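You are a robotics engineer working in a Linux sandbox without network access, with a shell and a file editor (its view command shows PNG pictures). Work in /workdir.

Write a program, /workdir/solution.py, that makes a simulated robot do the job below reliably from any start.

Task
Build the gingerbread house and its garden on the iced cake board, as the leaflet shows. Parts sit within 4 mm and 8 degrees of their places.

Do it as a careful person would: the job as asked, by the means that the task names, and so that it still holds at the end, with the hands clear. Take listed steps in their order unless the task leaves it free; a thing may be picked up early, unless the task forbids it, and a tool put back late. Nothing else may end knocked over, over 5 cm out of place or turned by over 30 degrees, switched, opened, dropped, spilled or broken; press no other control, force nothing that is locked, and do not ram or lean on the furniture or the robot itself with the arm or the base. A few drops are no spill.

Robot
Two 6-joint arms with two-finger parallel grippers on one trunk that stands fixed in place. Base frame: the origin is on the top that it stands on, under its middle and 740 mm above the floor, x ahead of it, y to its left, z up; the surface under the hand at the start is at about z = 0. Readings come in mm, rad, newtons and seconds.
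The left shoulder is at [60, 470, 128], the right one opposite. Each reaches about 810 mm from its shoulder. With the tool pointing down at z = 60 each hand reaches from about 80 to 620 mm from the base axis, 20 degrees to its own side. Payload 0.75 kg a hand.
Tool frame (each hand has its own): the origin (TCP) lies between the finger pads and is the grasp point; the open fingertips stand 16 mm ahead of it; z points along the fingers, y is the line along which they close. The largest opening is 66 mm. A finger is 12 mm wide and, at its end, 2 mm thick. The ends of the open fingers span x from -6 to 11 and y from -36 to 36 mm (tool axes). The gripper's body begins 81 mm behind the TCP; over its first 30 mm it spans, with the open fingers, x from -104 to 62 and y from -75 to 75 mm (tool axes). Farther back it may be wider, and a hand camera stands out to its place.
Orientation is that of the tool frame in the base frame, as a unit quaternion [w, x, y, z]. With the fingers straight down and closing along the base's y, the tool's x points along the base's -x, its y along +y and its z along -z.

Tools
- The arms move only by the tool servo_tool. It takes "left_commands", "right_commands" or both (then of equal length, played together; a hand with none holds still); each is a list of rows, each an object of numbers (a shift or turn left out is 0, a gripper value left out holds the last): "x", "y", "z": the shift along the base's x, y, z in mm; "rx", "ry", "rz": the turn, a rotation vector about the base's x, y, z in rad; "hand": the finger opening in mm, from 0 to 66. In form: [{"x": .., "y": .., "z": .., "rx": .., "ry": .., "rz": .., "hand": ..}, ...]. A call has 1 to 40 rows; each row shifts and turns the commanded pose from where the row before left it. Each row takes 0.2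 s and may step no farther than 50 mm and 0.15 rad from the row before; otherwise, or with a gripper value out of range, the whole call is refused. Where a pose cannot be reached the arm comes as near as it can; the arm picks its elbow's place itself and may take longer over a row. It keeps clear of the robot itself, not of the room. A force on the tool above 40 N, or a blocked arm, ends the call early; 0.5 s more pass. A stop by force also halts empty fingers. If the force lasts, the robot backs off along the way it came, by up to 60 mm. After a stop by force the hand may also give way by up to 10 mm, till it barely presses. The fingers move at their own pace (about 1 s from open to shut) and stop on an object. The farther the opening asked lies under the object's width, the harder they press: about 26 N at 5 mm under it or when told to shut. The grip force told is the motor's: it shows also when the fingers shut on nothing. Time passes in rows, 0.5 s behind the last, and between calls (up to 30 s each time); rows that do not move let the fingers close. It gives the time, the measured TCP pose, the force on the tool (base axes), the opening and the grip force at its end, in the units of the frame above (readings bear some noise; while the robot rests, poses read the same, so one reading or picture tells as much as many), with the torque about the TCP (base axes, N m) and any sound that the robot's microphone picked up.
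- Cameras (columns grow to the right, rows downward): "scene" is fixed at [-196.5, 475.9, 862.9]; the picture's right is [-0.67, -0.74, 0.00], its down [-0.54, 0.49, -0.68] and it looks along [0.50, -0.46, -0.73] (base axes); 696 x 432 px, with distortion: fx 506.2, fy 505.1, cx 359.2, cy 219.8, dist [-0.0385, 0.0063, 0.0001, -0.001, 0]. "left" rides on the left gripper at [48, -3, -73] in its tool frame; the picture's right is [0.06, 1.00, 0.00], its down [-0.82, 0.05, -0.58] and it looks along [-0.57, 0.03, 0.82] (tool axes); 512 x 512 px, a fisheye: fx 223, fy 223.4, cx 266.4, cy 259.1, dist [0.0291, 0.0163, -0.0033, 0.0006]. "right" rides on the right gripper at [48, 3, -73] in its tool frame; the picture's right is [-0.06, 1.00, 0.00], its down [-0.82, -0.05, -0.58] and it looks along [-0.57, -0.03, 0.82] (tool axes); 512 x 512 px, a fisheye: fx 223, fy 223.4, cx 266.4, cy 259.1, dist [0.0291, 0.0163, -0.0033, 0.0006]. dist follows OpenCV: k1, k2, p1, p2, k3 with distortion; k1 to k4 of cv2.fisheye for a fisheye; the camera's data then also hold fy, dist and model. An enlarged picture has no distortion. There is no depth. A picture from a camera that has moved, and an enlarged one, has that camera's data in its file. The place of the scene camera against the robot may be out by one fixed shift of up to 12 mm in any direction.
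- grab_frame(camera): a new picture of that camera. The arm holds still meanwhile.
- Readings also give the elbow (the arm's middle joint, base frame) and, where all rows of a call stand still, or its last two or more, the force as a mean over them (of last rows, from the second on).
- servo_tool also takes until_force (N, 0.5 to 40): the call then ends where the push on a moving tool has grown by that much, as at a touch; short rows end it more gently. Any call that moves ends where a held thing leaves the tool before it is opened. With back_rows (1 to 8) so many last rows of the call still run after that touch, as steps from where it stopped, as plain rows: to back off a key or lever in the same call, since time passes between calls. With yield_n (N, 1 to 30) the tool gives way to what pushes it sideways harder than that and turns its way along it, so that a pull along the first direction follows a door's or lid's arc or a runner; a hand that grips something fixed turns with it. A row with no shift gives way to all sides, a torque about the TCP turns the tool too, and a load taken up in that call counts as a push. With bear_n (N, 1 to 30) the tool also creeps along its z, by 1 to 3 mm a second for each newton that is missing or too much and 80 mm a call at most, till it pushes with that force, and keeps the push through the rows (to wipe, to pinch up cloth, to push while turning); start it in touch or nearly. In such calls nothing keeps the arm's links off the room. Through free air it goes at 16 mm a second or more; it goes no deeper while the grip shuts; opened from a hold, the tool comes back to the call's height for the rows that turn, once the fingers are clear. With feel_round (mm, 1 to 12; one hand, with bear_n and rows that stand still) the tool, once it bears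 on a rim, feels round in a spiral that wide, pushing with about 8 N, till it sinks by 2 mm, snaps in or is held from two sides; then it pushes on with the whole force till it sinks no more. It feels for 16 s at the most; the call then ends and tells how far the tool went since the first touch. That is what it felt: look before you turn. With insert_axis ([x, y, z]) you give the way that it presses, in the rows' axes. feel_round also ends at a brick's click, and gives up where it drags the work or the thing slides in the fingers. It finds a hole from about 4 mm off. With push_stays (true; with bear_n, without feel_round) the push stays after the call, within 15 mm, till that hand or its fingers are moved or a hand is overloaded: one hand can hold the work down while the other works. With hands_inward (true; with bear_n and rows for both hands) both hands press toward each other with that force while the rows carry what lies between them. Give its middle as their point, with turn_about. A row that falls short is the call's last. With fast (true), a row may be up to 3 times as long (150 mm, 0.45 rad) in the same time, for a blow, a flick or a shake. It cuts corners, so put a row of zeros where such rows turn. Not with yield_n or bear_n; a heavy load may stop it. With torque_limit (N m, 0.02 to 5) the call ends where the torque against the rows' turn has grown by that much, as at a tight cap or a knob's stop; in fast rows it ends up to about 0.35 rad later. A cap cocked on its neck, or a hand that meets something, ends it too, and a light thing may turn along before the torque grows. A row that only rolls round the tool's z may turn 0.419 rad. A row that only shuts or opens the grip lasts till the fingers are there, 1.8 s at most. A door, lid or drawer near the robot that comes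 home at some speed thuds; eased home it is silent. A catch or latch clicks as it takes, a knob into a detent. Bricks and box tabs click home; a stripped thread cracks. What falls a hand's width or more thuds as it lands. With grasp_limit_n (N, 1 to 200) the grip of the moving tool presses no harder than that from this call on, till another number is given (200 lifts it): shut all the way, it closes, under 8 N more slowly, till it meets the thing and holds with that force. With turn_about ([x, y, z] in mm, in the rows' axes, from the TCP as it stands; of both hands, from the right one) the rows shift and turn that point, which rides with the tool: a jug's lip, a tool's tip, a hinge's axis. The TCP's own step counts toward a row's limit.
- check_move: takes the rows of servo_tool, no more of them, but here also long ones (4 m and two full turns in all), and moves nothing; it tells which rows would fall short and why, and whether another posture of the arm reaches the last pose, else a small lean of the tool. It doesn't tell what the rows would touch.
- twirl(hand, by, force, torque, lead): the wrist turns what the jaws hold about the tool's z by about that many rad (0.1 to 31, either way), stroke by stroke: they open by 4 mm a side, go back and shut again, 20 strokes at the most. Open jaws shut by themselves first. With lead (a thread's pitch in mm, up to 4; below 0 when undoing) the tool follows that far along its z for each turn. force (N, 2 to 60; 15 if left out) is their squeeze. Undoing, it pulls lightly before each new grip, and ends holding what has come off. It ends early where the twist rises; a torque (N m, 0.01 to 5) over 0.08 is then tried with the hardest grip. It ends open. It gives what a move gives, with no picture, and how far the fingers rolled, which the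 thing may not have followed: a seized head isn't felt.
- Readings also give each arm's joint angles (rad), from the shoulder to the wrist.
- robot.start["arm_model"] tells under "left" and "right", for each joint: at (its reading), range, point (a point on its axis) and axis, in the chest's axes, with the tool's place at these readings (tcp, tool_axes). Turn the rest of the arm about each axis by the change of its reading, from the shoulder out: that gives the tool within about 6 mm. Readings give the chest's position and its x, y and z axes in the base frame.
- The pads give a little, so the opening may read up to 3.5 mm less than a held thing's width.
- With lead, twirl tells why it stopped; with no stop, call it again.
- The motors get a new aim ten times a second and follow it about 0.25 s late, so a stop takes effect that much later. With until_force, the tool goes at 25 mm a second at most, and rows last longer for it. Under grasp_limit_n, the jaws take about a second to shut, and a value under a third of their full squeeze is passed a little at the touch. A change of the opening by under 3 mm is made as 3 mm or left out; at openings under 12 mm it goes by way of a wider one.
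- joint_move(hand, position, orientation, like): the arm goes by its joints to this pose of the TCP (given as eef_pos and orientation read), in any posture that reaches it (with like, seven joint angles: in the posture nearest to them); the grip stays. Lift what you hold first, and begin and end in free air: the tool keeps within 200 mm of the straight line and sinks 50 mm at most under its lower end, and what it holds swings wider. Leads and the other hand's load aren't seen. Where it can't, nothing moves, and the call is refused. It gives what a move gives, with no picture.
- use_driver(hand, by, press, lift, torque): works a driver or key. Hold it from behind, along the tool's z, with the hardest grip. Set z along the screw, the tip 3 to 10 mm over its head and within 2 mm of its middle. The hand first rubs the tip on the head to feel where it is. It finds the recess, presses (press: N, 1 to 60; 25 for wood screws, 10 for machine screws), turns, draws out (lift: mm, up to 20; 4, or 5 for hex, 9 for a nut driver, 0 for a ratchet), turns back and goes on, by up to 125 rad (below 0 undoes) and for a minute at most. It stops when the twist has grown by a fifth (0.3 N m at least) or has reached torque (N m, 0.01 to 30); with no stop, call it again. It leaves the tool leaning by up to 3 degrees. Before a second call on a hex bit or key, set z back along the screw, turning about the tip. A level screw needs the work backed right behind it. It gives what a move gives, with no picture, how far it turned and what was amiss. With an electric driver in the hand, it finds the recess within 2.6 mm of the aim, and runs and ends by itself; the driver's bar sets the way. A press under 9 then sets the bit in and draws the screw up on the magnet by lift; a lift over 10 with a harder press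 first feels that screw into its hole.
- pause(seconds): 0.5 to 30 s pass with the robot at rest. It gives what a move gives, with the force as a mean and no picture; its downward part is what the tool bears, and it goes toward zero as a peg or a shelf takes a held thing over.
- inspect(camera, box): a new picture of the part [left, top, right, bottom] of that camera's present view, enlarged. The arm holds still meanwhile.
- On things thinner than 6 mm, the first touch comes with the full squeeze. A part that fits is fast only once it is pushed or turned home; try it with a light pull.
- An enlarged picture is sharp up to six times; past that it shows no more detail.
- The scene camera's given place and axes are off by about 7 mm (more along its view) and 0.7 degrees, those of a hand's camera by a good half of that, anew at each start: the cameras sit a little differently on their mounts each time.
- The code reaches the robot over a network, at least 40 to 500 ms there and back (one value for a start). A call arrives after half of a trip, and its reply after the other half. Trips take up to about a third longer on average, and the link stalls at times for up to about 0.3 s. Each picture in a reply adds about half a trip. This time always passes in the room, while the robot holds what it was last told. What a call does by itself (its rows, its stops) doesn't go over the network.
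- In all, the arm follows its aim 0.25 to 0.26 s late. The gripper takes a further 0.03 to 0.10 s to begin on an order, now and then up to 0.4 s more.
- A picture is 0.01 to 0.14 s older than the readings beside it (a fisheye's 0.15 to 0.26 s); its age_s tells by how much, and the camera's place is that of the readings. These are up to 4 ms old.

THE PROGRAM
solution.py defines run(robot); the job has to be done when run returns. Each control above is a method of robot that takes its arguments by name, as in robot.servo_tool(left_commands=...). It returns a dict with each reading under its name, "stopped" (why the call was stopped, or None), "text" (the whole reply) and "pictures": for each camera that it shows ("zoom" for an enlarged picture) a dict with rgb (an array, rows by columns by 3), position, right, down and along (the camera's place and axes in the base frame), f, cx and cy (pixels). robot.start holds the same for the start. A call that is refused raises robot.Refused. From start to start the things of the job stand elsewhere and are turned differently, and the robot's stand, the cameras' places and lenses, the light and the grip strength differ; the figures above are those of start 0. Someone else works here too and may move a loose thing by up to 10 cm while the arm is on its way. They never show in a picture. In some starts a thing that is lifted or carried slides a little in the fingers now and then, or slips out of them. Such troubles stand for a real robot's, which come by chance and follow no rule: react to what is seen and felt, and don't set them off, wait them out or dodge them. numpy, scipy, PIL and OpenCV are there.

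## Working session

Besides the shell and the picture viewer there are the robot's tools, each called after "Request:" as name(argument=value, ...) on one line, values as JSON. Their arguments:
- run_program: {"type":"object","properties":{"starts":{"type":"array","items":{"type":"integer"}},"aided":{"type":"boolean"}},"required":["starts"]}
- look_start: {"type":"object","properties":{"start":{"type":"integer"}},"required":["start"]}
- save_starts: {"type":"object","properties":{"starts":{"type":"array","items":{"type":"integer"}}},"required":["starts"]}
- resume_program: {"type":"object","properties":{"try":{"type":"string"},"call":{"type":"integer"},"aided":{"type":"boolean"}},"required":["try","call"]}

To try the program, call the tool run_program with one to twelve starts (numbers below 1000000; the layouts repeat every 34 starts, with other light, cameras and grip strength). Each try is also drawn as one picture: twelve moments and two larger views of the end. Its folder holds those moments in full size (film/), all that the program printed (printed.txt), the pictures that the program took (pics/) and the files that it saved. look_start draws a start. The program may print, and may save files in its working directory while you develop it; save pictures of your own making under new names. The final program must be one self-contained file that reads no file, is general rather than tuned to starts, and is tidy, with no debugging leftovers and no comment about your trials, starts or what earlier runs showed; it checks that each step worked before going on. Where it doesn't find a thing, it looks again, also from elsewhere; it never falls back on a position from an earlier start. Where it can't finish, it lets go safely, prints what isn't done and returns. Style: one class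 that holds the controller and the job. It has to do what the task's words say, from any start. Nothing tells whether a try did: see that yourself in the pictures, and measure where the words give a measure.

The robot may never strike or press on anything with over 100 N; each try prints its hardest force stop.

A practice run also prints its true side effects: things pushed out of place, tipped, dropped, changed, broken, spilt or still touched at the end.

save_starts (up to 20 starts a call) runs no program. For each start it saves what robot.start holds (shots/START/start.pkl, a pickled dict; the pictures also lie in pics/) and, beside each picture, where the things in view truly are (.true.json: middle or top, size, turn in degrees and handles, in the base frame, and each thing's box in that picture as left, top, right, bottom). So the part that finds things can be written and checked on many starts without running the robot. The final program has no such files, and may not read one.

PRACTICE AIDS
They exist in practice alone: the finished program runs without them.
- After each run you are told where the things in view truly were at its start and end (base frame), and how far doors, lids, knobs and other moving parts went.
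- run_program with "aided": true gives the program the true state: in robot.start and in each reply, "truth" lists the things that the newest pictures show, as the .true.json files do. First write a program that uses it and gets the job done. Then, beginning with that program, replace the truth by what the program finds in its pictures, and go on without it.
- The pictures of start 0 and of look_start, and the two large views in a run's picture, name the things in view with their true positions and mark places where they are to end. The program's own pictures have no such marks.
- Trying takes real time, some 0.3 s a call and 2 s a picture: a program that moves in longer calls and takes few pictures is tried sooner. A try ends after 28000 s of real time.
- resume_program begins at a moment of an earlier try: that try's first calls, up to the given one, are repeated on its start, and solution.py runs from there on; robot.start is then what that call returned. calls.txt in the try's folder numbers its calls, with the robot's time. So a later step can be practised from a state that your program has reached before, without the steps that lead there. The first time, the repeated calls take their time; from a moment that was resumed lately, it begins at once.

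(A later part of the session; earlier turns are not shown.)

```bash
cd /workdir; cat src/job.py
```

```text
from world import *
from plan import *
from find import *

# ---------------------------------------------------------------- the controller and the job

ROW_KEYS = ('x', 'y', 'z', 'rx', 'ry', 'rz')
DRIFT = spread(0.6, 0.2)
GRIP_FORCE, ATTEMPTS = 16.0, 8
OVERVIEWS = [('left', 250, 130, 310), ('right', 250, -130, 310), ('left', 340, 40, 350), ('right', 200, -40, 350)]
SURVEYS = [[('left', 290, 290), ('right', 290, -290)], [('left', 300, 50), ('right', 260, -50)],
           [('left', 170, 170), ('right', 170, -170)], [('left', 330, 400), ('right', 330, -400)]]
SAG, FRICTION = np.radians([[0, 1.1, 0.34, 0, 0, 0], [0.17, 0.97, 0.41, 0.21, 0.23, 0.22]])
BEARING = ('window gable', 'doorway gable', 'wall', 'roof', 'split-top tree')
ROUND_FOOTED = ('lollipop', 'cane')
PECKS = [(0, 0), (0, 0), (0, 0), (0, 0.6), (0.6, 0), (0, -0.6), (-0.6, 0), (0, 0)]
UNSEEN = placed(solid((OTHER, [block((60, 500), (-500, 500), (0, 122))])), np.eye(4))


def read_pose(reply, hand):
    w, x, y, z = reply[hand + '_orientation']
    return frame(reply[hand + '_eef_pos'], Rotation.from_quat([x, y, z, w]).as_matrix())


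def friction_lag(hand, q, sliding):
    """About how far the joints' readings trail their commands; sliding runs from -1, backwards, to 1, forwards."""
    load = np.radians([0, loads(hand, q)[1] - 7, 0, 0, 0, 0])
    return SAG + 0.155 * load - 0.8 * sliding * (FRICTION + 0.085 * load)


def eased(start, end, pace):
    """Postures from start to end, up to pace mm apart, that slow down toward both."""
    length = np.abs((end - start) * JOINT_LEVERS * [1, 1, 1, 1.2, 1.1, 2.4]).max()
    count = int(1.5 * length / pace) + 2
    return [start + (end - start) * (3 - 2 * t) * t * t for t in np.linspace(0, 1, count + 1)[1:]]


def matching(sort, T, place):
    """A place, taken the way round that is nearest to a part's pose T."""
    return min((place @ twin for twin in sort.twins), key=lambda goal: np.linalg.norm(gap(T, goal)[3:]))


def misfit(sort, T, place):
    """How far a part at T lies from a place, in mm and degrees."""
    goal = matching(sort, T, place)
    return np.linalg.norm(carry(T - goal, sort.body.middle)), np.degrees(np.linalg.norm(gap(T, goal)[3:]))


def sits(part, place):
    """Whether a part on the board is in its place, with something to spare."""
    mm, degrees = misfit(part.sort, part.local, place)
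    return mm < 3.3 and degrees < 6.5


def least_width(grasp):
    return grasp.width - max(4.5, 0.15 * grasp.width)


def has_slipped(hand):
    return hand.load is not None and hand.width < least_width(hand.grasp)


def held_up(hand, way, lost):
    """Whether something is in a hand's way, by the share of a step that it has lost and by the force against it."""
    return lost > np.interp(-hand.force @ way, (6, 10, 22, 28), (2, 1, 1, 0.3))


class Builder:
    """Builds the gingerbread house and its garden with both arms, guided by the two hand cameras."""

    def __init__(self, robot):
        self.robot = robot
        self.kinds = make_kinds()
        self.belief = Record(P=np.zeros((0, 0)), nodes=[], views=[])
        self.hands = {name: self.new_hand(name) for name in SIDE}
        self.board = add_node(self.belief, None, np.eye(4), spread(1, 1), name='board', body=board_body(), found=False,
                              doubted=False)
        self.parts = [add_node(self.belief, None, np.eye(4), spread(1, 1), name=step.name, sort=self.kinds[step.name],
                               body=self.kinds[step.name].body, found=False, goal=None, rise=None, doubts=0)
                      for step in LEAFLET]
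        self.holders, self.hazards, self.shunned, self.searches = [], [ROOM, UNSEEN], [], 0

    def new_hand(self, name):
        belief, read = self.belief, read_pose(self.robot.start, name)
        mount = inverse(read) @ as_view(self.robot.start['pictures'][name]).read
        doubt = np.radians([2.5] * 6 + [0.1, 0.3, 0.6, 0.6])
        arm = add_node(belief, None, np.zeros(10), doubt, hand=name, q=backward(name, read))
        tool = add_node(belief, arm, np.eye(4), DRIFT)
        return Record(name=name, arm=arm, tool=tool, mount=mount, camera=add_node(belief, tool, mount, spread(3, 0.3)),
                      fingers=[add_node(belief, tool, pose(y=33 * s), body=b) for s, b in zip((1, -1), FINGERS)],
                      width=66.0, force=np.zeros(3), load=None, grasp=None, tint=None, command=None, aim=arm.q,
                      sliding=np.zeros(6), close_in=False, shut=False)

    def other(self, hand):
        return self.hands[OTHER_HAND[hand.name]]

    def holder_of(self, part):
        return next((hand for hand in self.hands.values() if hand.load is part), None)

    # ------------------------------------------------------------ where things are

    def joints(self, name, T):
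        """The joint readings at which a hand's tool is truly at the poses T."""
        hand = self.hands[name]
        q = backward(name, T @ inverse(hand.tool.local))
        return q - (error_shares(name, q) @ hand.arm.local if q.ndim == 1 else hand.arm.local[:6])

    def tool_at(self, hand, q):
        """The tool's true pose at the joint readings q."""
        return forward(hand.name, q + error_shares(hand.name, q) @ hand.arm.local) @ hand.tool.local

    def bodies(self, hand, q=None):
        """The gripper, the forearm and the load of a hand, as they are or at other joint readings."""
        frames = links(hand.name, (hand.arm.q if q is None else q) + hand.arm.local[:6])
        T = hand.tool.T if q is None else frames[6]
        load = [placed(hand.load.body, T @ hand.load.local)] if hand.load else []
        return hand_at(T, hand.width) + [placed(FOREARM_BODY, frames[2])] + load

    def standing(self, but=None):
        """All that stands on the table."""
        held = [hand.load for hand in self.hands.values()]
        return self.holders + [thing for thing in [self.board] + self.parts
                               if thing.found and not any(thing is other for other in held + [but])]

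    def set_down(self, thing, T, sigma):
        """Takes a thing to stand at T on the table, whatever was believed of it before."""
        thing.parent, thing.local, thing.found, thing.votes = None, T, True, np.zeros(2)
        loosen(self.belief, thing, sigma, keep=0)
        settle(self.belief)

    def lose(self, part):
        """Takes a part to have gone astray, somewhere near where it last was."""
        self.set_down(part, part.T, spread(5, 5))
        part.found = False

    def obstacles(self, hand):
        return self.hazards + self.standing() + self.bodies(self.other(hand))

    def in_sight(self, hand):
        """All that a hand's camera may see."""
        other = self.other(hand)
        loads_held = [each.load for each in (hand, other) if each.load]
        return self.standing() + loads_held + hand.fingers + self.bodies(other)[:4]

    # ------------------------------------------------------------ moving

    def note(self, reply, moved):
        """Follows the hands to their poses as read; what was known of a reading's own error fades with the way gone."""
        for hand in self.hands.values():
            q = backward(hand.name, read_pose(reply, hand.name))
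            keep = np.exp(-np.linalg.norm(q - hand.arm.q) / 0.35 - (0.03 if hand is moved else 0.005))
            hand.arm.q, hand.tool.local = q, nudged(np.eye(4), keep * gap(np.eye(4), hand.tool.local))
            loosen(self.belief, hand.tool, DRIFT * np.sqrt(1 - keep ** 2), keep=keep)
            hand.width, hand.force = reply[hand.name + '_width'], np.array(reply[hand.name + '_ft_force'])
            for finger, side in zip(hand.fingers, (1, -1)):
                finger.local = pose(y=side * hand.width / 2)
        settle(self.belief)

    def take_command(self, hand):
        """Sets the arm's commanded pose, which all rows build on, to a known one that leaves the arm where it is."""
        q = np.clip(hand.arm.q - friction_lag(hand.name, hand.arm.q, 0), *JOINT_STOPS)
        T = forward(hand.name, q)
        x, y, z, w = Rotation.from_matrix(T[:3, :3]).as_quat().tolist()
        reply = self.robot.joint_move(hand=hand.name, position=T[:3, 3].tolist(), orientation=[w, x, y, z],
                                      like=np.insert(q, 2, 0).tolist())
        self.note(reply, hand)
        hand.command, hand.aim, hand.sliding = T, hand.arm.q, np.zeros(6)

    def send(self, hand, rows, **options):
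        reply = self.robot.servo_tool(**{hand.name + '_commands': rows}, **options)
        self.note(reply, hand)
        self.say('text', [line for line in reply['text'].split('\n') if line.split(':')[0] not in reply]) #DEV
        if reply['stopped'] or 'out of reach' in reply['text']:
            for each in self.hands.values():
                each.command, each.aim = None, each.arm.q
            loosen(self.belief, self.board, spread(3, 3, 0, 0, 0, 1))
            raise RuntimeError('a move was stopped: %s' % (reply['stopped'] or 'out of reach'))
        if any(has_slipped(each) for each in self.hands.values()):
            raise RuntimeError('a part has slipped out of the fingers')

    def drive(self, hand, postures):
        """Leads the joints' readings through postures, one a row, with commands that make up for most of the friction.

        Rows are rounded as the robot takes them, so that its commanded pose stays known."""
        if hand.command is None:
            self.take_command(hand)
        rows = []
        for q in postures:
            hand.sliding = np.clip(hand.sliding + (q - hand.aim) / (0.15 * FRICTION), -1, 1)
            command = forward(hand.name, np.clip(q - friction_lag(hand.name, q, hand.sliding), *JOINT_STOPS))
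            step = gap(hand.command, command)
            count = int(max(np.linalg.norm(step[:3]) / 48, np.linalg.norm(step[3:]) / 0.145)) + 1
            step, hand.aim = np.r_[(step[:3] / count).round(1), (step[3:] / count).round(4)], q
            rows += [dict(zip(ROW_KEYS, step.tolist()))] * count
            hand.command = nudged(hand.command, count * step)
        rows.append({'x': 0.0})
        for k in range(0, len(rows), 40):
            self.send(hand, rows[k:k + 40])

    def way_to(self, hand, q, margin=14.0, detours=0):
        return find_way(hand.name, hand.aim, q, lambda at: self.bodies(hand, at), self.obstacles(hand), margin, detours)

    def follow(self, hand, way):
        self.say('way', hand.name, len(way), np.degrees(way[-1]).round()) #DEV
        self.drive(hand, [at for a, b in zip([hand.aim] + way, way) for at in eased(a, b, 36)])

    def travel(self, hand, q):
        """Goes to a posture by a way that keeps clear of everything; a hand that is hemmed in first goes up."""
        for _ in range(4):
            way, higher = self.way_to(hand, q) or self.way_to(hand, q, 5.0, 12), raised(hand.tool.T, 35)
            if way:
                return self.follow(hand, way)
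            hemmed_in = clearance(self.bodies(hand), self.obstacles(hand), 8) < 8
            if not hemmed_in or leeway(self.joints(hand.name, higher)) < -4:
                break
            self.slide(hand, higher, 6)
        raise RuntimeError('no free way for the %s hand' % hand.name)

    def slide(self, hand, T, pace):
        """Moves the tool along a straight line."""
        start = self.tool_at(hand, hand.aim)
        step = gap(start, T)
        count = int(max(np.linalg.norm(step[:3]), 150 * np.linalg.norm(step[3:])) / pace) + 1
        self.drive(hand, [self.joints(hand.name, nudged(start, step * (k + 1) / count)) for k in range(count)])

    def steer(self, hand, T, point, way):
        """A short move along way that also makes up for how far a point on the tool lies aside of its place at T."""
        tilt = gap(hand.tool.T, T)[3:]
        tilt *= 0.7 * max(0.0, 1 - 0.005 / max(np.linalg.norm(tilt), 1e-9))
        miss = carry(T, point) - carry(hand.tool.T, point)
        start = self.tool_at(hand, hand.aim) @ pose(*point)
        step = np.r_[0.8 * miss + 0.2 * way * (miss @ way), tilt]
        self.slide(hand, nudged(start, step) @ pose(*-point), 3)

    def approach(self, hand, T, point, way, tolerance):
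        """Comes to T along way in ever shorter steps, till a point on the tool lies within tolerance sideways.

        Gives False where something is in the way."""
        if leeway(self.joints(hand.name, T)) < -4:
            raise RuntimeError('the %s hand does not reach there' % hand.name)
        due, lost = None, 0.0
        for _ in range(16):
            miss = carry(T, point) - carry(hand.tool.T, point)
            ahead = miss @ way
            aside = np.linalg.norm(miss - ahead * way)
            lost = 0.0 if due is None else max(0.0, lost + ahead - due)
            self.say('  app %.2f lost %.1f' % (ahead, lost), (miss - ahead * way).round(2), np.degrees(gap(hand.tool.T, T)[3:]).round(2), self.robot.last.get(hand.name + '_ft_force')) #DEV
            if -2 < ahead < 1.5 and aside < tolerance or held_up(hand, way, lost / 6):
                break
            left = 0.45 * ahead - 0.5 if ahead > -0.7 else 7
            due = left + 0.4 * abs(ahead - left)
            self.steer(hand, pose(*-left * way) @ T, point, way)
        return not held_up(hand, way, lost / 6)

    def push(self, hand, T, point, way, stride=3):
        """Goes on along way toward T in short steps, with a point on the tool in line; gives False if it is held up."""
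        ahead, lost = carry(T - hand.tool.T, point) @ way, 0.0
        for _ in range(60):
            if held_up(hand, way, lost / stride) or ahead < stride / 3:
                break
            self.steer(hand, raised(T, stride - ahead, way), point, way)
            before, ahead = ahead, carry(T - hand.tool.T, point) @ way
            lost = max(0.0, lost + stride / 1.5 - 1.5 * (before - ahead))
            miss = carry(T - hand.tool.T, point) #DEV
            self.say('  down lost %.1f h %.1f' % (lost, ahead), (miss - way * ahead).round(2), np.degrees(gap(hand.tool.T, T)[3:]).round(2), self.robot.last.get(hand.name + '_ft_force')) #DEV
        return ahead < stride / 3

    def relax(self, hand):
        """Takes back whatever the arm presses with, so that it stays where it is by friction alone."""
        hand.aim, hand.sliding = hand.arm.q, np.zeros(6)
        self.drive(hand, [hand.aim])

    def grip(self, hand, width):
        hand.shut = width == 0
        self.send(hand, [{'hand': float(width)}, {'x': 0.0}], grasp_limit_n=GRIP_FORCE)

    def rest(self, hand):
        if np.abs(hand.aim - REST[hand.name]).max() > 0.05:
            self.travel(hand, REST[hand.name])

    # ------------------------------------------------------------ looking

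    def picture(self, hand, points=None):
        """A picture of a hand's camera, enlarged round some points if they fill only a part of it."""
        box = None
        if points is not None:
            local = carry(inverse(hand.camera.T), points)
            pixels = project(as_view(self.robot.start['pictures'][hand.name]), local)
< truncated lines 289-624 >
... list(carry(other.goal, near)), moved + list(carry(other.local, near))
        if not points:
            return self.board.T @ goal
        (a, at), (b, to) = ((p - p.mean(0), p.mean(0)) for p in np.array([points, moved]) * [1, 1, 0])
        yaw = np.degrees(np.arctan2(np.cross(a, b)[:, 2].sum(), (a * b).sum()))
        return self.board.T @ pose(*to, yaw) @ pose(*-at) @ goal

    def neighbours(self, part, goal):
        return [other for other in self.parts if other is not part and other.goal is not None
                and clearance([placed(part.body, goal)], [placed(other.body, other.goal)], 3) < 2]

    def doubted_supports(self, part, goal):
        """The parts that a part joins, that nothing else holds in place, and that were not seen at the last look."""
        return [other for other in self.neighbours(part, goal)
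                if other.doubts and not self.neighbours(other, other.goal)]

    def doubt_neighbours(self, part, goal):
        """Allows that the parts which a part joins were pushed aside or have sprung back; one alone leans easily."""
        others = self.neighbours(part, goal)
        for other in others:
            loosen(self.belief, other, spread(0.4, 0.4, 0.2, *[2.0 if len(others) == 1 else 0.7] * 2, 0.6))

    def look_at_work(self, hands, part, goal):
        """Measures the board, the parts that a part joins and the part itself; tells whether the part is seen."""
        views = self.close_views(hands, part, [self.around(part, self.board.T @ goal)])
        fits = [self.measure([view], self.board) for view in views]
        for other in self.neighbours(part, goal):
            fits.append(self.measure(views, other))
            other.doubts = int(not fits[-1])
        if not any(fits):
            loosen(self.belief, self.board, spread(4, 4, 0, 0, 0, 1))
            if not self.measure([self.picture(hand) for hand in hands], self.board):
                self.board.doubted = True
                raise RuntimeError('the board is not where it was')
            views = None
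        return self.spot(hands, part, views)

    def examine(self, part, place):
        """Looks at a part on the board with both hands, from two sides; tells whether it sits in its place."""
        marks, lookers = carry(part.T, part.body.dots[::len(part.body.dots) // 30]), []
        first, second = sorted(self.hands.values(), key=lambda hand: SIDE[hand.name] * part.T[1, 3])
        self.rest(second)
        for hand in (first, second):
            lookers += [hand] * self.watch(hand, marks, *lookers, but=part)
        loosen(self.belief, part, spread(1.5, 3))
        part.found = bool(lookers) and self.look_at_work(lookers, part, matching(part.sort, part.local, place))
        self.say('EXAMINED', part.name, len(lookers), part.found, 'miss %.2f mm %.2f deg' % misfit(part.sort, part.local, place)) #DEV
        return part.found and sits(part, place)

    def fit(self, hand, step, goal, short):
        """Leads the part in the hand into its place, to short mm before it, and lets go."""
        part, helper, up = hand.load, self.other(hand), self.board.T[:3, :3] @ step.up
        sideways = np.array([np.cross(self.board.T[:3, 1], up), self.board.T[:3, 1]])

        def tool_for(height, offset=(0, 0)):
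            return raised(self.seat_of(part, goal), 1, height * up + offset @ sideways) @ inverse(part.local)

        def left_to_go():
            return self.around(part) - self.around(part, self.seat_of(part, goal))

        def height():
            return left_to_go().mean(0) @ up

        self.rest(helper)
        self.travel(hand, self.joints(hand.name, tool_for(step.depth + 18)))
        stroke = [body for T in (tool_for(0), backed(tool_for(0), STAND_OFF)) for body in hand_at(T, 30)]
        foot = part.body.dots[np.argsort(carry(goal, part.body.dots)[:, 2])[:len(part.body.dots) // 2:12]]
        marks = carry(raised(self.board.T @ goal, step.depth + 3, up), foot)
        lookers = [hand] + [helper] * self.watch(helper, marks, hand, stroke)
        loosen(self.belief, self.board, spread(0.5, 0.5, 0, 0, 0, 0.15))
        self.check_grip(lookers)
        self.look_at_work(lookers, part, goal)
        level, part.rise, hand.close_in = step.depth + 2, (step.depth + 8) * up, True
        attempt = -1 #DEV
        for offset in PECKS:
            attempt += 1 #DEV
            point = part.local[:3, 3]
            self.approach(hand, tool_for(level + 7), point, -up, 1.5)
            self.doubt_grip(hand, spread(0.3, 0.4))
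            self.look_at_work(lookers, part, goal)
            if self.doubted_supports(part, goal):
                raise RuntimeError('what the %s joins is not to be seen in its place' % part.name)
            self.say('ROOM', part.name, clearance(hand_at(tool_for(short), hand.width), self.standing(), 8, -9)) #DEV
            if clearance(hand_at(tool_for(short), hand.width), self.standing(), 1) < 0.8:
                raise RuntimeError('there is no room for the fingers as they hold the %s' % part.name)
            if self.approach(hand, tool_for(level, offset), point, -up, 0.45):
                self.push(hand, tool_for(short or -2, offset), point, -up)
            self.doubt_grip(hand, spread(0.7, 0.3, 0.7, 1, 3, 1))
            self.doubt_neighbours(part, goal)
            self.relax(hand)
            self.look_at_work(lookers, part, goal)
            self.say('DOWN', attempt, True, 'height %.1f top %.1f' % (height(), left_to_go()[:, 2].max())) #DEV
            if height() < short + 2.5 and left_to_go()[:, 2].max() < short + 3.5:
                break
            level = min(height(), step.depth) + 2 if left_to_go()[:, 2].max() < height() + 2 else step.depth + 2
            self.push(hand, tool_for(max(level + 10, height() + 12)), point, up, 6)
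            self.doubt_grip(hand, spread(0.4, 0.2, 0.4, 0.7, 1, 0.4))
            self.doubt_neighbours(part, goal)
        else:
            raise RuntimeError('the %s does not go in' % part.name)
        reparent(self.belief, part, self.board)
        part.local = nudged(part.local, np.r_[0, 0, goal[2, 3] - part.local[2, 3], 0, 0, 0])
        loosen(self.belief, part, spread(0.7, 0.7, 1 + short / 2, 1.5, 1.5, 1.5))
        self.doubt_neighbours(part, goal)
        self.let_go(hand)
        part.found = self.look_at_work(lookers, part, goal)
        self.say('PLACED', part.name, 'attempt', attempt, part.found, 'miss %.2f mm %.2f deg' % misfit(part.sort, part.local, goal)) #DEV
        if not part.found or not sits(part, goal):
            raise RuntimeError('the %s does not sit in its place' % part.name)
        part.goal = goal

    # ------------------------------------------------------------ the job

    def route_for(self, part, step):
        """The legs by which a part gets to its place on the board; the last tells which way round and how deep."""
        shorts, up = (0, 4, 8) if part.name == 'pointed tree' else (0,), self.board.T[:3, :3] @ step.up
        ends = [(step.place @ twin, short) for twin in part.sort.twins for short in shorts]
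        goals = [(raised(self.board.T @ goal, short, up), (step.depth + 10 - short) * up, short / 4)
                 for goal, short in ends]
        hand = self.holder_of(part)
        held = hand and (hand.name, changed(hand.grasp, T=inverse(part.local), cost=0.0, fits=True))
        route = plan_route(part.sort, (part.T, part.rise), goals, self.hazards + self.standing(part), self.joints,
                           held, self.shunned)
        if route:
            route[-1].goal, route[-1].short = next(end for end, (T, _, _) in zip(ends, goals) if T is route[-1].end)
        return route

    def in_place(self, part, step):
        """Whether a part that is not in a hand sits in a step's place already; it may also have got lost near there."""
        local = inverse(self.board.T) @ part.T
        if self.holder_of(part) or misfit(part.sort, local, step.place)[0] > (9 if part.found else step.depth + 30):
            return False
        if not part.found:
            self.set_down(part, self.board.T @ matching(part.sort, local, step.place), spread(1, 1))
        self.holders = [holder for holder in self.holders if holder.parent is not part]
        reparent(self.belief, part, self.board)
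        part.rise = (step.depth + 8) * self.board.T[:3, :3] @ step.up
        if self.examine(part, step.place):
            part.goal = matching(part.sort, part.local, step.place)
        elif not part.found:
            self.lose(part)
        return part.goal is not None

    def put(self, step):
        """Takes a part to its place on the board, by way of the other hand where that is needed.

        If a part that it joins has come out of its place, it only notes that."""
        free = [part for part in self.parts if part.name == step.name and part.goal is None]
        for hand in self.hands.values():
            if hand.load and hand.load.name != step.name:
                self.put_down(hand)
        for other in self.doubted_supports(free[0], step.place):
            if not self.examine(other, other.goal):
                other.goal = None
                return
        if any(self.in_place(part, step) for part in free):
            return
        if not any(part.parent for part in free) and not all(part.found for part in free):
            self.take_stock(step.name)
            if any(part.found and self.in_place(part, step) for part in free):
                return
        begun = [part for part in free if part.parent]
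        routes = [(self.route_for(part, step), part) for part in begun or free if part.found]
        routes = [(route, part) for route, part in routes if route]
        if not routes:
            for part in free:
                part.found, part.doubts = False, 2
            raise RuntimeError('no %s is found within reach' % step.name)
        route, part = min(routes, key=lambda each: each[0][0].cost)
        self.say('ROUTE', part.name, [(leg.hand, (leg.grasp.T @ np.r_[PINCH, 1])[:3].round(), leg.grasp.T[:3, 2].round(2)) for leg in route], route[0].cost) #DEV
        self.shunned += [leg.grasp.T for leg in route]
        hand = self.hands[route[0].hand]
        if hand.load is None:
            self.rest(self.other(hand))
            self.reach_for(hand, part, route[0].grasp)
            self.lift(hand)
        for leg, later in zip(route, route[1:]):
            self.hand_over(self.hands[leg.hand], leg.end, later.grasp)
        self.fit(self.hands[route[-1].hand], step, route[-1].goal, route[-1].short)

    def recover(self):
        """After a mishap: draws the hands out of the work, and finds out what they still hold."""
        for hand in self.hands.values():
            if hand.load and (hand.load.parent is not hand.tool or has_slipped(hand)):
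                hand.close_in |= hand.load.parent is not hand.tool
                hand.load.body, hand.load = hand.load.sort.body, None
        for part in self.parts:
            if self.holder_of(part):
                part.found = True
            elif part.parent and not (part.parent is self.board and part.found):
                self.lose(part)
        for hand in sorted(self.hands.values(), key=lambda hand: hand.load is not None):
            if hand.close_in and hand.load:
                hand.close_in = False
                self.relax(hand)
                self.lift(hand)
            elif hand.close_in:
                self.let_go(hand)
            if hand.load and hand.load.doubts > 1:
                self.put_down(hand)
        if self.board.doubted:
            self.locate_board()
            self.board.doubted = False

    def attempt(self, what, action, *arguments):
        """Carries out an action, recovering from mishaps a few times; tells whether it was done."""
        self.shunned, self.searches = [], 0
        for tries in range(ATTEMPTS):
            try:
                if tries:
                    self.recover()
                action(*arguments)
                return True
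            except Exception as trouble:
                print('%s: %s' % (what, trouble))
                self.say('TROUBLE', what, trouble) #DEV
                self.trace() #DEV
        return False

    def get_ready(self):
        self.locate_board()
        for hand in self.hands.values():
            self.calibrate(hand)
        self.take_stock()

    def part_at(self, step):
        return next((part for part in self.parts if part.name == step.name and part.goal is not None
                     and misfit(part.sort, part.goal, step.place)[0] < 1), None)

    def look_over(self):
        """Looks at the work from all round; parts that bear no others and no longer sit count as not in place."""
        steps = [step for step in LEAFLET if step.name not in BEARING and self.part_at(step)]
        parts, seen = [self.part_at(step) for step in steps], np.zeros(len(steps))
        for part in parts:
            loosen(self.belief, part, spread(1.5, 4))
        for x, y in ((150, -190), (-150, -190), (-190, 110), (190, 110)):
            eyes = [carry(self.board.T, (share * x, share * y, 240)) for share in (1, 0.7, 0.4)]
            hand = self.hands['left' if eyes[0][1] > 0 else 'right']
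            self.rest(self.other(hand))
            if any(self.point_camera(hand, eye, carry(self.board.T, (x / 4, y / 4, 50)), (8, -4)) for eye in eyes):
                view = self.picture(hand)
                seen += [self.measure([view], thing) for thing in [self.board] + parts][1:]
        for step, part, fit in zip(steps, parts, seen): #DEV
            self.say('OVER', part.name, 'fit %.2f' % fit, 'miss %.2f mm %.2f deg' % misfit(part.sort, part.local, step.place)) #DEV
        for step, part, fit in zip(steps, parts, seen):
            if not (fit > 0.9 and sits(part, step.place) or self.examine(part, step.place)):
                part.goal = None

    def clear_hands(self):
        """Puts down what is still held, and takes both hands away from the work."""
        self.recover()
        for hand in self.hands.values():
            if hand.load:
                self.put_down(hand)
            self.rest(hand)

    def do_steps(self):
        """Carries out, in their order, the steps of the leaflet that are still to do."""
        for _ in range(len(LEAFLET) + ATTEMPTS):
            step = next((step for step in LEAFLET if not self.part_at(step)), None)
            if step is None or not self.attempt(step.name, self.put, step):
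                break
        return step is None

    def build(self):
        built = self.attempt('getting ready', self.get_ready) and self.do_steps()
        if built and self.attempt('looking over', self.look_over):
            self.do_steps()
        self.attempt('clearing the hands', self.clear_hands)
        undone = [step.name for step in LEAFLET if not self.part_at(step)]
        print('Not in place: %s.' % ', '.join(undone) if undone else 'The house and its garden are built.')
```

```bash
cd /workdir; sed -n 285,630p src/job.py
```

```text
        box = None
        if points is not None:
            local = carry(inverse(hand.camera.T), points)
            pixels = project(as_view(self.robot.start['pictures'][hand.name]), local)
            half = np.clip(np.ptp(pixels, axis=0).max() / 2 + 10, 44, 150)
            middle = np.clip((pixels.min(0) + pixels.max(0)) / 2, half, 512 - half)
            box = np.r_[middle - half, middle + half].round().astype(int).tolist() if half < 150 else None
        if box:
            shot = self.robot.inspect(camera=hand.name, box=box)['pictures']['zoom']
        else:
            shot = self.robot.grab_frame(camera=hand.name)['pictures'][hand.name]
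        view = as_view(shot, white_of(shot['rgb']) if hand.tint is None else hand.tint)
        view.camera, view.hand = hand.camera, hand
        self.belief.views = [old for old in self.belief.views if old.hand is not hand] + [view]
        settle(self.belief)
        return view

    def measure(self, views, *things, least=0.4):
        """Finds things in the views, near where they are believed to be, and takes that in; gives the fit, or 0."""
        pairs = [(view, thing, self.in_sight(view.hand)) for view in views for thing in things]
        step, quality = search(self.belief, pairs)
        before = things[0].T #DEV
        lines = [] #DEV
        if quality >= least:
            shift(self.belief, step)
            refine(self.belief, pairs, step)
            lines = LINES[:] #DEV
        self.seen(views, things[0], quality, lines, before) #DEV
        return quality if quality >= least else 0.0

    def spot(self, hands, part, views=None):
        """Measures a part in close views; where it does not fit well there, it is also sought more widely."""
        views, before = views or self.close_views(hands, part), remember(self.belief)
        near = self.measure(views, part)
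        if near < 0.6:
            nearby = remember(self.belief)
            recall(self.belief, before)
            if self.seek(hands, part) > near + 0.05:
                return True
            recall(self.belief, nearby)
        return near > 0

    def seek(self, hands, part):
        """Measures a part that may have tipped, or swung round in the fingers or on its foot; gives the fit, or 0."""
        holder = self.holder_of(part)
        views = [self.picture(hand, carry(part.T, part.body.middle) + block(*[(-55, 55)] * 3)) for hand in hands]
        swings = [part.local]
        if holder:
            swings += [pose(*PINCH, pitch=angle) @ pose(*-PINCH) @ part.local for angle in range(20, 360, 20)]
        elif part.T[2, 2] > 0.9 and (part.parent is None or part.name in ROUND_FOOTED):
            swings += [part.local @ pose(yaw=angle) for angle in range(20, 360 // len(part.sort.twins), 20)]
        base = part.T @ inverse(part.local)
        fits = [search(*self.trial(views, part, base @ local, spread(3, 7)), 300)[1] for local in swings]
        if max(fits) > max(fits[0] + 0.1, 0.55):
            part.local, part.votes = swings[np.argmax(fits)], np.zeros(2)
        if holder:
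            self.doubt_grip(holder, spread(5, 0.3, 5, 2, 15, 2))
        else:
            loosen(self.belief, part, spread(3, 3, 3, 7, 7, 7))
            settle(self.belief)
        if not self.measure(views, part):
            return 0.0
        loosen(self.belief, part, spread(0.7, 1.5))
        return self.measure(self.close_views(hands, part), part)

    def trial(self, views, part, T, sigma):
        """A belief of its own about a copy of a part at T, and the pairs by which to search for it in some views."""
        trial, copy = on_trial(part.body, T, sigma)
        return trial, [(pinned(view), copy, [copy if thing is part else thing for thing in self.in_sight(view.hand)])
                       for view in views]

    def check_way_round(self, hands, part):
        """Checks that a part with unlike ends, or a fallen one, is the right way round.

        The votes of the hands' last pictures add to those of all since the part was last found anew."""
        if len(part.sort.twins) == 1 or part.parent is None and part.T[2, 2] < 0.9:
            for view in self.belief.views:
                if any(view.hand is hand for hand in hands):
                    part.votes += lead(view, part, part.T @ part.sort.flip, self.in_sight(view.hand))
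            self.say('  round %.0f of %d' % tuple(part.votes)) #DEV
            if part.votes[0] > 15 + 0.25 * part.votes[1]:
                part.local, part.votes = part.local @ part.sort.flip, part.votes * (-1, 1)
                settle(self.belief)
                raise RuntimeError('the %s lies the other way round' % part.name)

    def close_views(self, hands, part, more=()):
        """Pictures of a part, and of more points; a hand that holds it finds out how far it gives in the grip."""
        views = [self.picture(hand, np.vstack([self.around(part), *more])) for hand in hands]
        for hand, view in zip(hands, views):
            if hand.load is part:
                axis, middle = part.local[1, :3], carry(inverse(part.local), PINCH)
                share = min((hand.width + 1) / hand.grasp.width, 1.0)
                trial, (pair,) = self.trial([view], part, part.T, spread(1.5, 2))
                for reach in (7, 4):
                    pair[1].body = squashed(part.sort.body, share, axis, middle)
                    shift(trial, search(trial, [pair], 300)[0])
                    wider = widening(find_edges(outline(*pair), reach), axis, 0.4 / hand.grasp.width)
                    share = min(share * (1 + wider), 1.0)
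                part.body = squashed(part.sort.body, share, axis, middle)
                self.say('  squash %.3f width %.1f of %.1f' % (share, hand.width, hand.grasp.width)) #DEV
        return views

    def point_camera(self, hand, eye, marks, slants=(20, 8), keep_off=(), roll=None):
        """Takes a hand's camera to eye, facing some marks, if it gets there freely; its last joint keeps near roll."""
        marks = np.atleast_2d(marks)
        tools = sighting(eye, marks.mean(0), hand.mount, slants)
        postures = self.joints(hand.name, tools)
        rays, things = unit(marks - eye), self.obstacles(hand) + list(keep_off)
        hidden = np.array([np.isfinite(first_met(hand_at(T, hand.width)[:2], eye, rays)[0]).mean() for T in tools])
        effort = np.abs(postures - hand.aim).sum(1) / 10 if roll is None else np.abs(postures[:, 5] - roll)
        for k in np.argsort((12 - leeway(postures)).clip(0) / 4 + tools[:, 2, 2] + effort + 6 * hidden)[:3]:
            q = postures[k]
            if leeway(q) > 4 and hidden[k] < 0.2 and clearance(self.bodies(hand, q), things, 25, 25) >= 25:
                way = self.way_to(hand, q)
                if way:
                    self.follow(hand, way)
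                    return True
        return False

    def watch(self, hand, marks, other=None, keep_off=(), but=None):
        """Takes a hand to a good place to look at marks from, if there is one; another hand may be looking already."""
        screens = self.standing(but) + self.bodies(self.other(hand))[:4]
        places = vantage_points(marks, screens, other)
        wider = np.r_[marks, marks.mean(0) + 1.3 * (marks - marks.mean(0))]
        return any(self.point_camera(hand, eye, wider, (14, 2), keep_off) for eye in places)

    def survey(self, hand, target):
        """Pictures of the table around a target, from above and from all sides that the hand gets to."""
        views = []
        for around, up in [(0, 90)] + [(angle, 58) for angle in range(0, 360, 60)]:
            if any(self.point_camera(hand, target + pose(yaw=around, pitch=-up - more)[:3, 0] * reach, target, (0, 10))
                   for more, reach in ((0, 340), (0, 290), (10, 320), (15, 270))):
                views.append(fixed(self.picture(hand)))
        return views

    # ------------------------------------------------------------ getting ready

    def locate_board(self):
        """Looks for the board from above, from one place after another."""
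        for name, x, y, z in OVERVIEWS:
            hand, board = self.hands[name], self.board
            self.rest(self.other(hand))
            if hand.load or not self.point_camera(hand, np.array([x, y, z]), (300, 0, 0)):
                continue
            view, before = self.picture(hand), remember(self.belief)
            for sigma in (10, 40) if board.found else ():
                loosen(self.belief, board, spread(sigma, sigma, 0, 0, 0, sigma / 4))
                if self.measure([view], board, least=0.5):
                    return
            known = board.found
            self.set_down(board, find_board([fixed(view)], board.body), spread(15, 15, 0.5, 0.2, 0.2, 5))
            if self.measure([view], board, least=0.5):
                return
            board.found = known
            recall(self.belief, before)
        raise RuntimeError('the board is not to be seen')

    def calibrate(self, hand):
        """Looks at the board and the fingers from several postures, which shows the arm's and the camera's errors."""
        self.rest(self.other(hand))
        good = 0
        for x, y, z, roll in [(250, 130, 290, 0), (230, 70, 265, 1), (340, 170, 255, -1), (230, 220, 285, 2),
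                              (300, 80, 260, -2), (370, 240, 290, 1), (210, 130, 270, -1)]:
            eye = np.array([x, -SIDE[hand.name] * y, z])
            if not self.point_camera(hand, eye, carry(self.board.T, (0, 0, ICING)), (20,), roll=1.1 * roll):
                continue
            view = self.picture(hand)
            if not self.measure([view], self.board, least=0.5):
                continue
            good += 1
            if good == 1:
                hand.tint = white_in(view, self.board, self.in_sight(hand))
                self.measure([view], *hand.fingers, least=0.6)
                loosen(self.belief, hand.camera, spread(0.7, 0.2))
            if good in (2, 4):
                self.grip(hand, 20)
                self.measure([self.picture(hand, carry(hand.tool.T, block((-12, 12), (-25, 25), (-15, 20))))],
                             *hand.fingers, least=0.7)
                self.grip(hand, 66)
        self.say('CAL', hand.name, good, hand.tint, np.degrees(hand.arm.local), gap(hand.mount, hand.camera.local) * [1, 1, 1, 57, 57, 57]) #DEV
        if good < 3:
            raise RuntimeError('the %s camera does not make out the board' % hand.name)

    def take_stock(self, name=None):
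        """Finds anew the parts that are not in place, from more and more places while one is missing.

        With the name of a part that has gone astray, it also looks where that last was, and asks only for that."""
        for hand in self.hands.values():
            self.rest(hand)
        loose = [part for part in self.parts if part.goal is None]
        astray = [part.T[:2, 3] for part in loose if part.name == name and not part.found and part.T[:3, 3].any()]
        rounds = [[('left' if y > 0 else 'right', x, y) for x, y in astray] + SURVEYS[0]] + SURVEYS[1:]
        holders = {id(holder.parent): holder.body for holder in self.holders}
        expected = [Record(sort=part.sort, T=part.T, holder=holders.get(id(part))) for part in loose if part.found]
        for part in loose:
            part.found = False
        self.holders, self.hazards = [holder for holder in self.holders if holder.parent is None], [ROOM, UNSEEN]
        views = []
        self.searches += 1
        for count, surveys in enumerate(rounds, 1):
            for side, x, y in surveys:
                views += self.survey(self.hands[side], np.array([x, y, 30.0]))
                self.rest(self.hands[side])
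            if count < min(self.searches, 2):
                continue
            known = [thing for thing in [self.board] + self.parts if thing.found]
            guessed = find_parts(views, [part.sort for part in loose], known, expected, self.kinds.get(name))
            self.dump_survey(views, guessed) #DEV
            wanted = [part.sort for part in loose if name in (None, part.name)]
            if not missing(wanted, [guess for guess in guessed if guess.sure]):
                break
        for guess in guessed:
            part = next(part for part in loose if part.sort is guess.sort and not part.found)
            sunk = min(self.around(part, guess.T)[:, 2].min(), 0)
            self.set_down(part, raised(guess.T, -sunk), spread(2, 2, 2, 2, 2, 120 / part.body.half[0]))
            part.rise = (guess.holder.highs[0, 2] + 16 if guess.holder else 28) * UP
            self.say('FOUND', part.name, part.T[:3, 3].round(), 'yaw %.0f up %.2f score %.2f gain %d' % (heading(part.T), part.T[2, 2], guess.gain / guess.size, guess.gain)) #DEV
            if guess.holder:
                self.holders.append(add_node(self.belief, part, np.eye(4), body=guess.holder))
        self.hazards = [ROOM]

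    # ------------------------------------------------------------ handling a part

    def around(self, part, T=None):
        return carry(part.T if T is None else T, part.body.corners)

    def reach_for(self, hand, part, grasp):
        """Closes a hand on a part, standing or in the other hand, with two looks at it on the way in."""
        self.grip(hand, grasp.opening)
        first = stand_off(part.T @ grasp.T, hand.width, [part])
        self.travel(hand, self.joints(hand.name, backed(part.T @ grasp.T, first)))
        hand.close_in = True
        if part.parent is None:
            loosen(self.belief, part, spread(2.5, 2.5, 1.5, 0.7, 0.7, 1.5))
        for back in (first - 23, 0):
            if not self.spot([hand], part):
                part.found = False
                raise RuntimeError('the %s is not where it was' % part.name)
            if back:
                self.check_way_round([hand], part)
            target = backed(part.T @ grasp.T, back)
            swerve = gap(backed(hand.tool.T, -23 if back else 23 - first), target)
            if np.linalg.norm(swerve[:3]) > 25 or np.linalg.norm(swerve[3:]) > 0.35:
                raise RuntimeError('the %s lies otherwise than it seemed' % part.name)
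            if not self.approach(hand, target, PINCH, hand.tool.T[:3, 2], 1.5 if back else 0.7):
                if back or np.linalg.norm(carry(target - hand.tool.T, PINCH)) > 3.5:
                    part.found = False
                    raise RuntimeError('the fingers do not get round the %s' % part.name)
                self.relax(hand)
        slip = gap(part.T @ grasp.T, hand.tool.T) #DEV
        self.grip(hand, 0)
        self.say('grasped', hand.width, grasp.width, slip[:3].round(2), np.degrees(slip[3:]).round(2)) #DEV
        if not least_width(grasp) < hand.width < grasp.width + 2.5:
            part.found = False
            raise RuntimeError('the fingers did not shut on the %s' % part.name)
        for holder in self.holders:
            if holder.parent is part:
                holder.parent, holder.local = None, holder.T
        miss = gap(np.eye(4), inverse(part.T @ grasp.T) @ hand.tool.T) * [1, 0, 1, 0, 1, 0]
        part.parent, part.local, part.goal = hand.tool, inverse(grasp.T @ nudged(np.eye(4), miss)), None
        hand.load, hand.grasp, part.doubts = part, grasp, 0
        self.doubt_grip(hand, spread(0.7, 0.4, 0.7, 1.5, 1.5, 1), keep=0)

    def doubt_grip(self, hand, sigma, keep=1.0):
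        loosen(self.belief, hand.load, sigma, keep=keep, pivot=carry(inverse(hand.load.local), PINCH))
        settle(self.belief)

    def check_grip(self, hands):
        """Finds out with the hands' cameras how the part lies in the first of them, even if it has slid."""
        part, before = hands[0].load, hands[0].load.local
        self.doubt_grip(hands[0], spread(1.5, 0.3, 1.5, 1, 3, 1))
        if not self.spot(hands, part):
            part.doubts += 1
            raise RuntimeError('the %s is not to be made out in the hand' % part.name)
        self.check_way_round(hands, part)
        if np.linalg.norm(gap(before, part.local)[3:]) > 0.25:
            raise RuntimeError('the %s has swung round in the hand' % part.name)

    def let_go(self, hand):
        """Opens the fingers, as far as there is room, and draws the hand back."""
        self.relax(hand)
        part, hand.load, hand.close_in = hand.load, None, True
        if part:
            part.body = part.sort.body
        if hand.shut:
            least, things = min(max(hand.width + 6, 12), 66), self.standing(part)
            most = hand.grasp.opening if part else min(hand.width + 15, 66)
            width = next((width for width in np.arange(most, least, -2)
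                          if clearance(hand_at(hand.tool.T, width), things, 1.5) >= 1.5), least)
            self.grip(hand, width)
            if hand.width < width - 2.5:
                self.grip(hand, max(hand.width - 3, least))
        back = stand_off(hand.tool.T, hand.width, [each for each in self.parts if each.found])
        self.slide(hand, backed(hand.tool.T, back), 6)
        hand.close_in = False

    def put_down(self, hand):
        """Lowers what a hand holds onto the freest spot of the table that it reaches, and lets go."""
        part, things = hand.load, self.standing() + [ROOM]
        size = np.linalg.norm(carry(part.local, part.body.corners), axis=1).max()
        spots = block(range(120, 440, 20), range(-440, 441, 20), [35])
        room = np.min([distances(thing.body, carry(inverse(thing.T), spots + [0, 0, 100 * (thing is ROOM)]), 120)
                       for thing in things], axis=0)
        self.rest(self.other(hand))
        for spot in spots[np.argsort(-room)]:
            high, low = (pose(*spot[:2], z) @ DOWN for z in (size + 15, 17))
            postures = self.joints(hand.name, np.array([high, low]))
            way = leeway(postures).min() > 5 and self.way_to(hand, postures[0])
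            if way:
                self.follow(hand, way)
                self.push(hand, low, PINCH, -UP)
                self.set_down(part, part.T, spread(5, 5))
                self.let_go(hand)
                part.found = False
                return
        raise RuntimeError('there is no room to put the %s down' % part.name)

    def lift(self, hand):
        """Draws the part in a hand straight out of where it stands."""
        top, way = raised(hand.tool.T, 1, hand.load.rise), unit(hand.load.rise)
        if not self.push(hand, top, PINCH, way, 6):
            self.slide(hand, raised(top, 5, way), 3)
        hand.close_in = False

    def hand_over(self, giver, where, grasp):
        taker, part = self.other(giver), giver.load
        self.rest(taker)
        self.travel(giver, self.joints(giver.name, where @ inverse(part.local)))
        self.check_grip([giver])
        self.reach_for(taker, part, grasp)
        taker.close_in = False
        self.let_go(giver)

    def seat_of(self, part, goal):
        """A part's place on the board, moved along with the parts that it joins, as they truly stand."""
        points, moved = [], []
        for other in self.neighbours(part, goal):
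            local = carry(inverse(goal) @ other.goal, other.body.dots)
            near = other.body.dots[distances(part.body, local, 4) < 4]
            points, moved = points + list(carry(other.goal, near)), moved + list(carry(other.local, near))
        if not points:
            return self.board.T @ goal
        (a, at), (b, to) = ((p - p.mean(0), p.mean(0)) for p in np.array([points, moved]) * [1, 1, 0])
        yaw = np.degrees(np.arctan2(np.cross(a, b)[:, 2].sum(), (a * b).sum()))
        return self.board.T @ pose(*to, yaw) @ pose(*-at) @ goal
```

```bash
cd /workdir; ls runs/023_start25 | grep -v '^v[0-9]' | head -30; cat dev/seg.py; cat dev/forces.py; grep -n "ROUTE\|PLACED\|TROUBLE" runs/023_start25/log.txt | cut -c1-250
```

```text
calls.txt
film
film.png
log.txt
pics
printed.txt
rows.pkl
snap
solution.py
start.pkl
survey76.pkl
"""seg.py run name k: the log of the k-th fitting of a part, thinned"""
import sys,re
L=open('/workdir/runs/%s/log.txt'%sys.argv[1]).read().split('\n'); idx=[i for i,l in enumerate(L) if 'ROUTE '+sys.argv[2] in l]; i=idx[int(sys.argv[3])]
j=next(k for k in range(i+1,len(L)) if 'ROUTE' in L[k] or k==len(L)-1); seg=L[i:j]
g=max([k for k,l in enumerate(seg) if 'grasped' in l] or [0]); print(seg[0][:250]); seg=seg[g:]
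for k,l in enumerate(seg):
    if 'squash' in l or ' board q' in l or l.startswith(' ') or 'round' in l: continue
    if '  app' in l and k+1<len(seg) and '  app' in seg[k+1]: continue
    if '  down' in l and k+2<len(seg) and '  down' in seg[k+2] and k%2: continue
    print(re.sub(r" +"," ",re.sub(r"\['.*'\] ","",re.sub(r'^\[(\d+) \d+s\]',r'\1',l)))[:140])
"""forces.py runs: per part, the highest force read"""
import sys,pickle,re,numpy as np,glob
for run in sys.argv[1:]:
    rows=pickle.load(open(run+'/rows.pkl','rb')); log=open(run+'/log.txt').read()
    marks=[(int(n),nm.strip()) for n,nm in re.findall(r'\[(\d+) \d+s\] ROUTE (.*?)\[',log)]+[(len(rows),'')]
    out=[]
    for (a,nm),(b,_) in zip(marks,marks[1:]):
        f=[(np.linalg.norm(r[2][h+'_ft_force']),k+1,h[0]) for k,r in enumerate(rows[a:b],a) for h in ('left','right') if h+'_ft_force' in r[2] and r[2][h+'_grasp_force']>1]
        if f: out.append('%s %.0f%s'%(nm[:2],max(f)[0],'@%d'%max(f)[1] if max(f)[0]>25 else ''))
    print(run[-12:],', '.join(out))
70:[76 274s] ROUTE window gable [('left', array([ 0.,  0., 92.]), array([-0.5 ,  0.  , -0.87]))] 1.1360059487199867
126:[123 373s] PLACED window gable attempt 0 True miss 0.88 mm 0.19 deg
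127:[123 373s] ROUTE doorway gable [('left', array([ 0.,  0., 92.]), array([-0.26,  0.  , -0.97]))] 0.2848466027650818
193:[181 508s] PLACED doorway gable attempt 0 True miss 0.42 mm 0.09 deg
194:[181 515s] ROUTE wall [('left', array([39.,  0., 53.]), array([-0.87,  0.  , -0.5 ])), ('right', array([13.,  0., 46.]), array([ 0.26,  0.  , -0.97]))] 12.447741636494289
300:[276 728s] PLACED wall attempt 0 True miss 1.40 mm 0.68 deg
301:[276 729s] ROUTE wall [('left', array([13.,  0., 46.]), array([ 0.26,  0.  , -0.97]))] 2.729945865442256
395:[353 903s] PLACED wall attempt 0 True miss 0.88 mm 0.34 deg
396:[353 903s] ROUTE door [('right', array([ 0.,  0., 31.]), array([-0.26,  0.  , -0.97]))] 0.4213932388308004
454:[403 1019s] PLACED door attempt 0 True miss 0.80 mm 0.41 deg
455:[403 1021s] ROUTE roof [('right', array([-0.,  0., 16.]), array([-0.61,  0.35, -0.71])), ('left', array([12., 28.,  3.]), array([-0.26, -0.97, -0.  ]))] 14.090831599155356
593:[511 1275s] PLACED roof attempt 1 True miss 0.87 mm 0.40 deg
594:[511 1275s] ROUTE roof [('left', array([ 0.,  0., 14.]), array([ 0.13, -0.22, -0.97]))] 1.0762318089709344
660:[558 1382s] PLACED roof attempt 0 True miss 0.58 mm 0.23 deg
661:[558 1382s] ROUTE chimney [('right', array([ 0.,  0., 24.]), array([-0.26,  0.  , -0.97]))] 0.8797508756409894
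732:[614 1497s] PLACED chimney attempt 0 True miss 1.15 mm 1.28 deg
733:[614 1498s] ROUTE split-top tree [('right', array([ 0.,  0., 24.]), array([ 0.,  0., -1.]))] 0.2638978212655482
789:[661 1607s] PLACED split-top tree attempt 0 True miss 0.47 mm 0.43 deg
790:[661 1608s] ROUTE split-top tree [('right', array([-9.,  0., 37.]), array([ 0.5 ,  0.  , -0.87]))] 3.2929773761244894
847:[711 1723s] PLACED split-top tree attempt 0 True miss 0.69 mm 0.21 deg
848:[711 1725s] ROUTE pointed tree [('right', array([14.,  0., 28.]), array([-0.26,  0.  , -0.97]))] 3.9842634453073256
967:[811 1929s] PLACED pointed tree attempt 1 True miss 0.72 mm 0.13 deg
968:[811 1931s] ROUTE pointed tree [('right', array([-0.,  0., 48.]), array([-0.  , -0.71, -0.71]))] 11.12970111102329
1070:[891 2088s] PLACED pointed tree attempt 1 True miss 0.67 mm 1.23 deg
1071:[891 2089s] ROUTE fence [('right', array([ 8.,  0., 25.]), array([ 0.,  0., -1.]))] 0.5556078178648283
1125:[939 2192s] PLACED fence attempt 0 True miss 0.95 mm 1.49 deg
1126:[939 2192s] ROUTE fence [('right', array([ 8.,  0., 25.]), array([ 0.,  0., -1.]))] 1.370457780029949
1192:[1000 2343s] PLACED fence attempt 0 True miss 0.78 mm 0.64 deg
1193:[1000 2343s] ROUTE lollipop [('right', array([ 0.,  0., 53.]), array([ 0.,  0., -1.]))] 0.00032580941882653924
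1256:[1057 2477s] PLACED lollipop attempt 0 True miss 1.39 mm 2.28 deg
1257:[1057 2477s] ROUTE cane [('right', array([ 0.,  0., 55.]), array([ 0.,  0., -1.]))] 0.3889142699908126
1328:[1120 2623s] PLACED cane attempt 0 True miss 1.71 mm 3.79 deg
1329:[1120 2623s] ROUTE cane [('right', array([ 0.,  0., 55.]), array([ 0.,  0., -1.]))] 0.3880077862416358
1392:[1175 2777s] PLACED cane attempt 0 True miss 1.88 mm 3.88 deg
```

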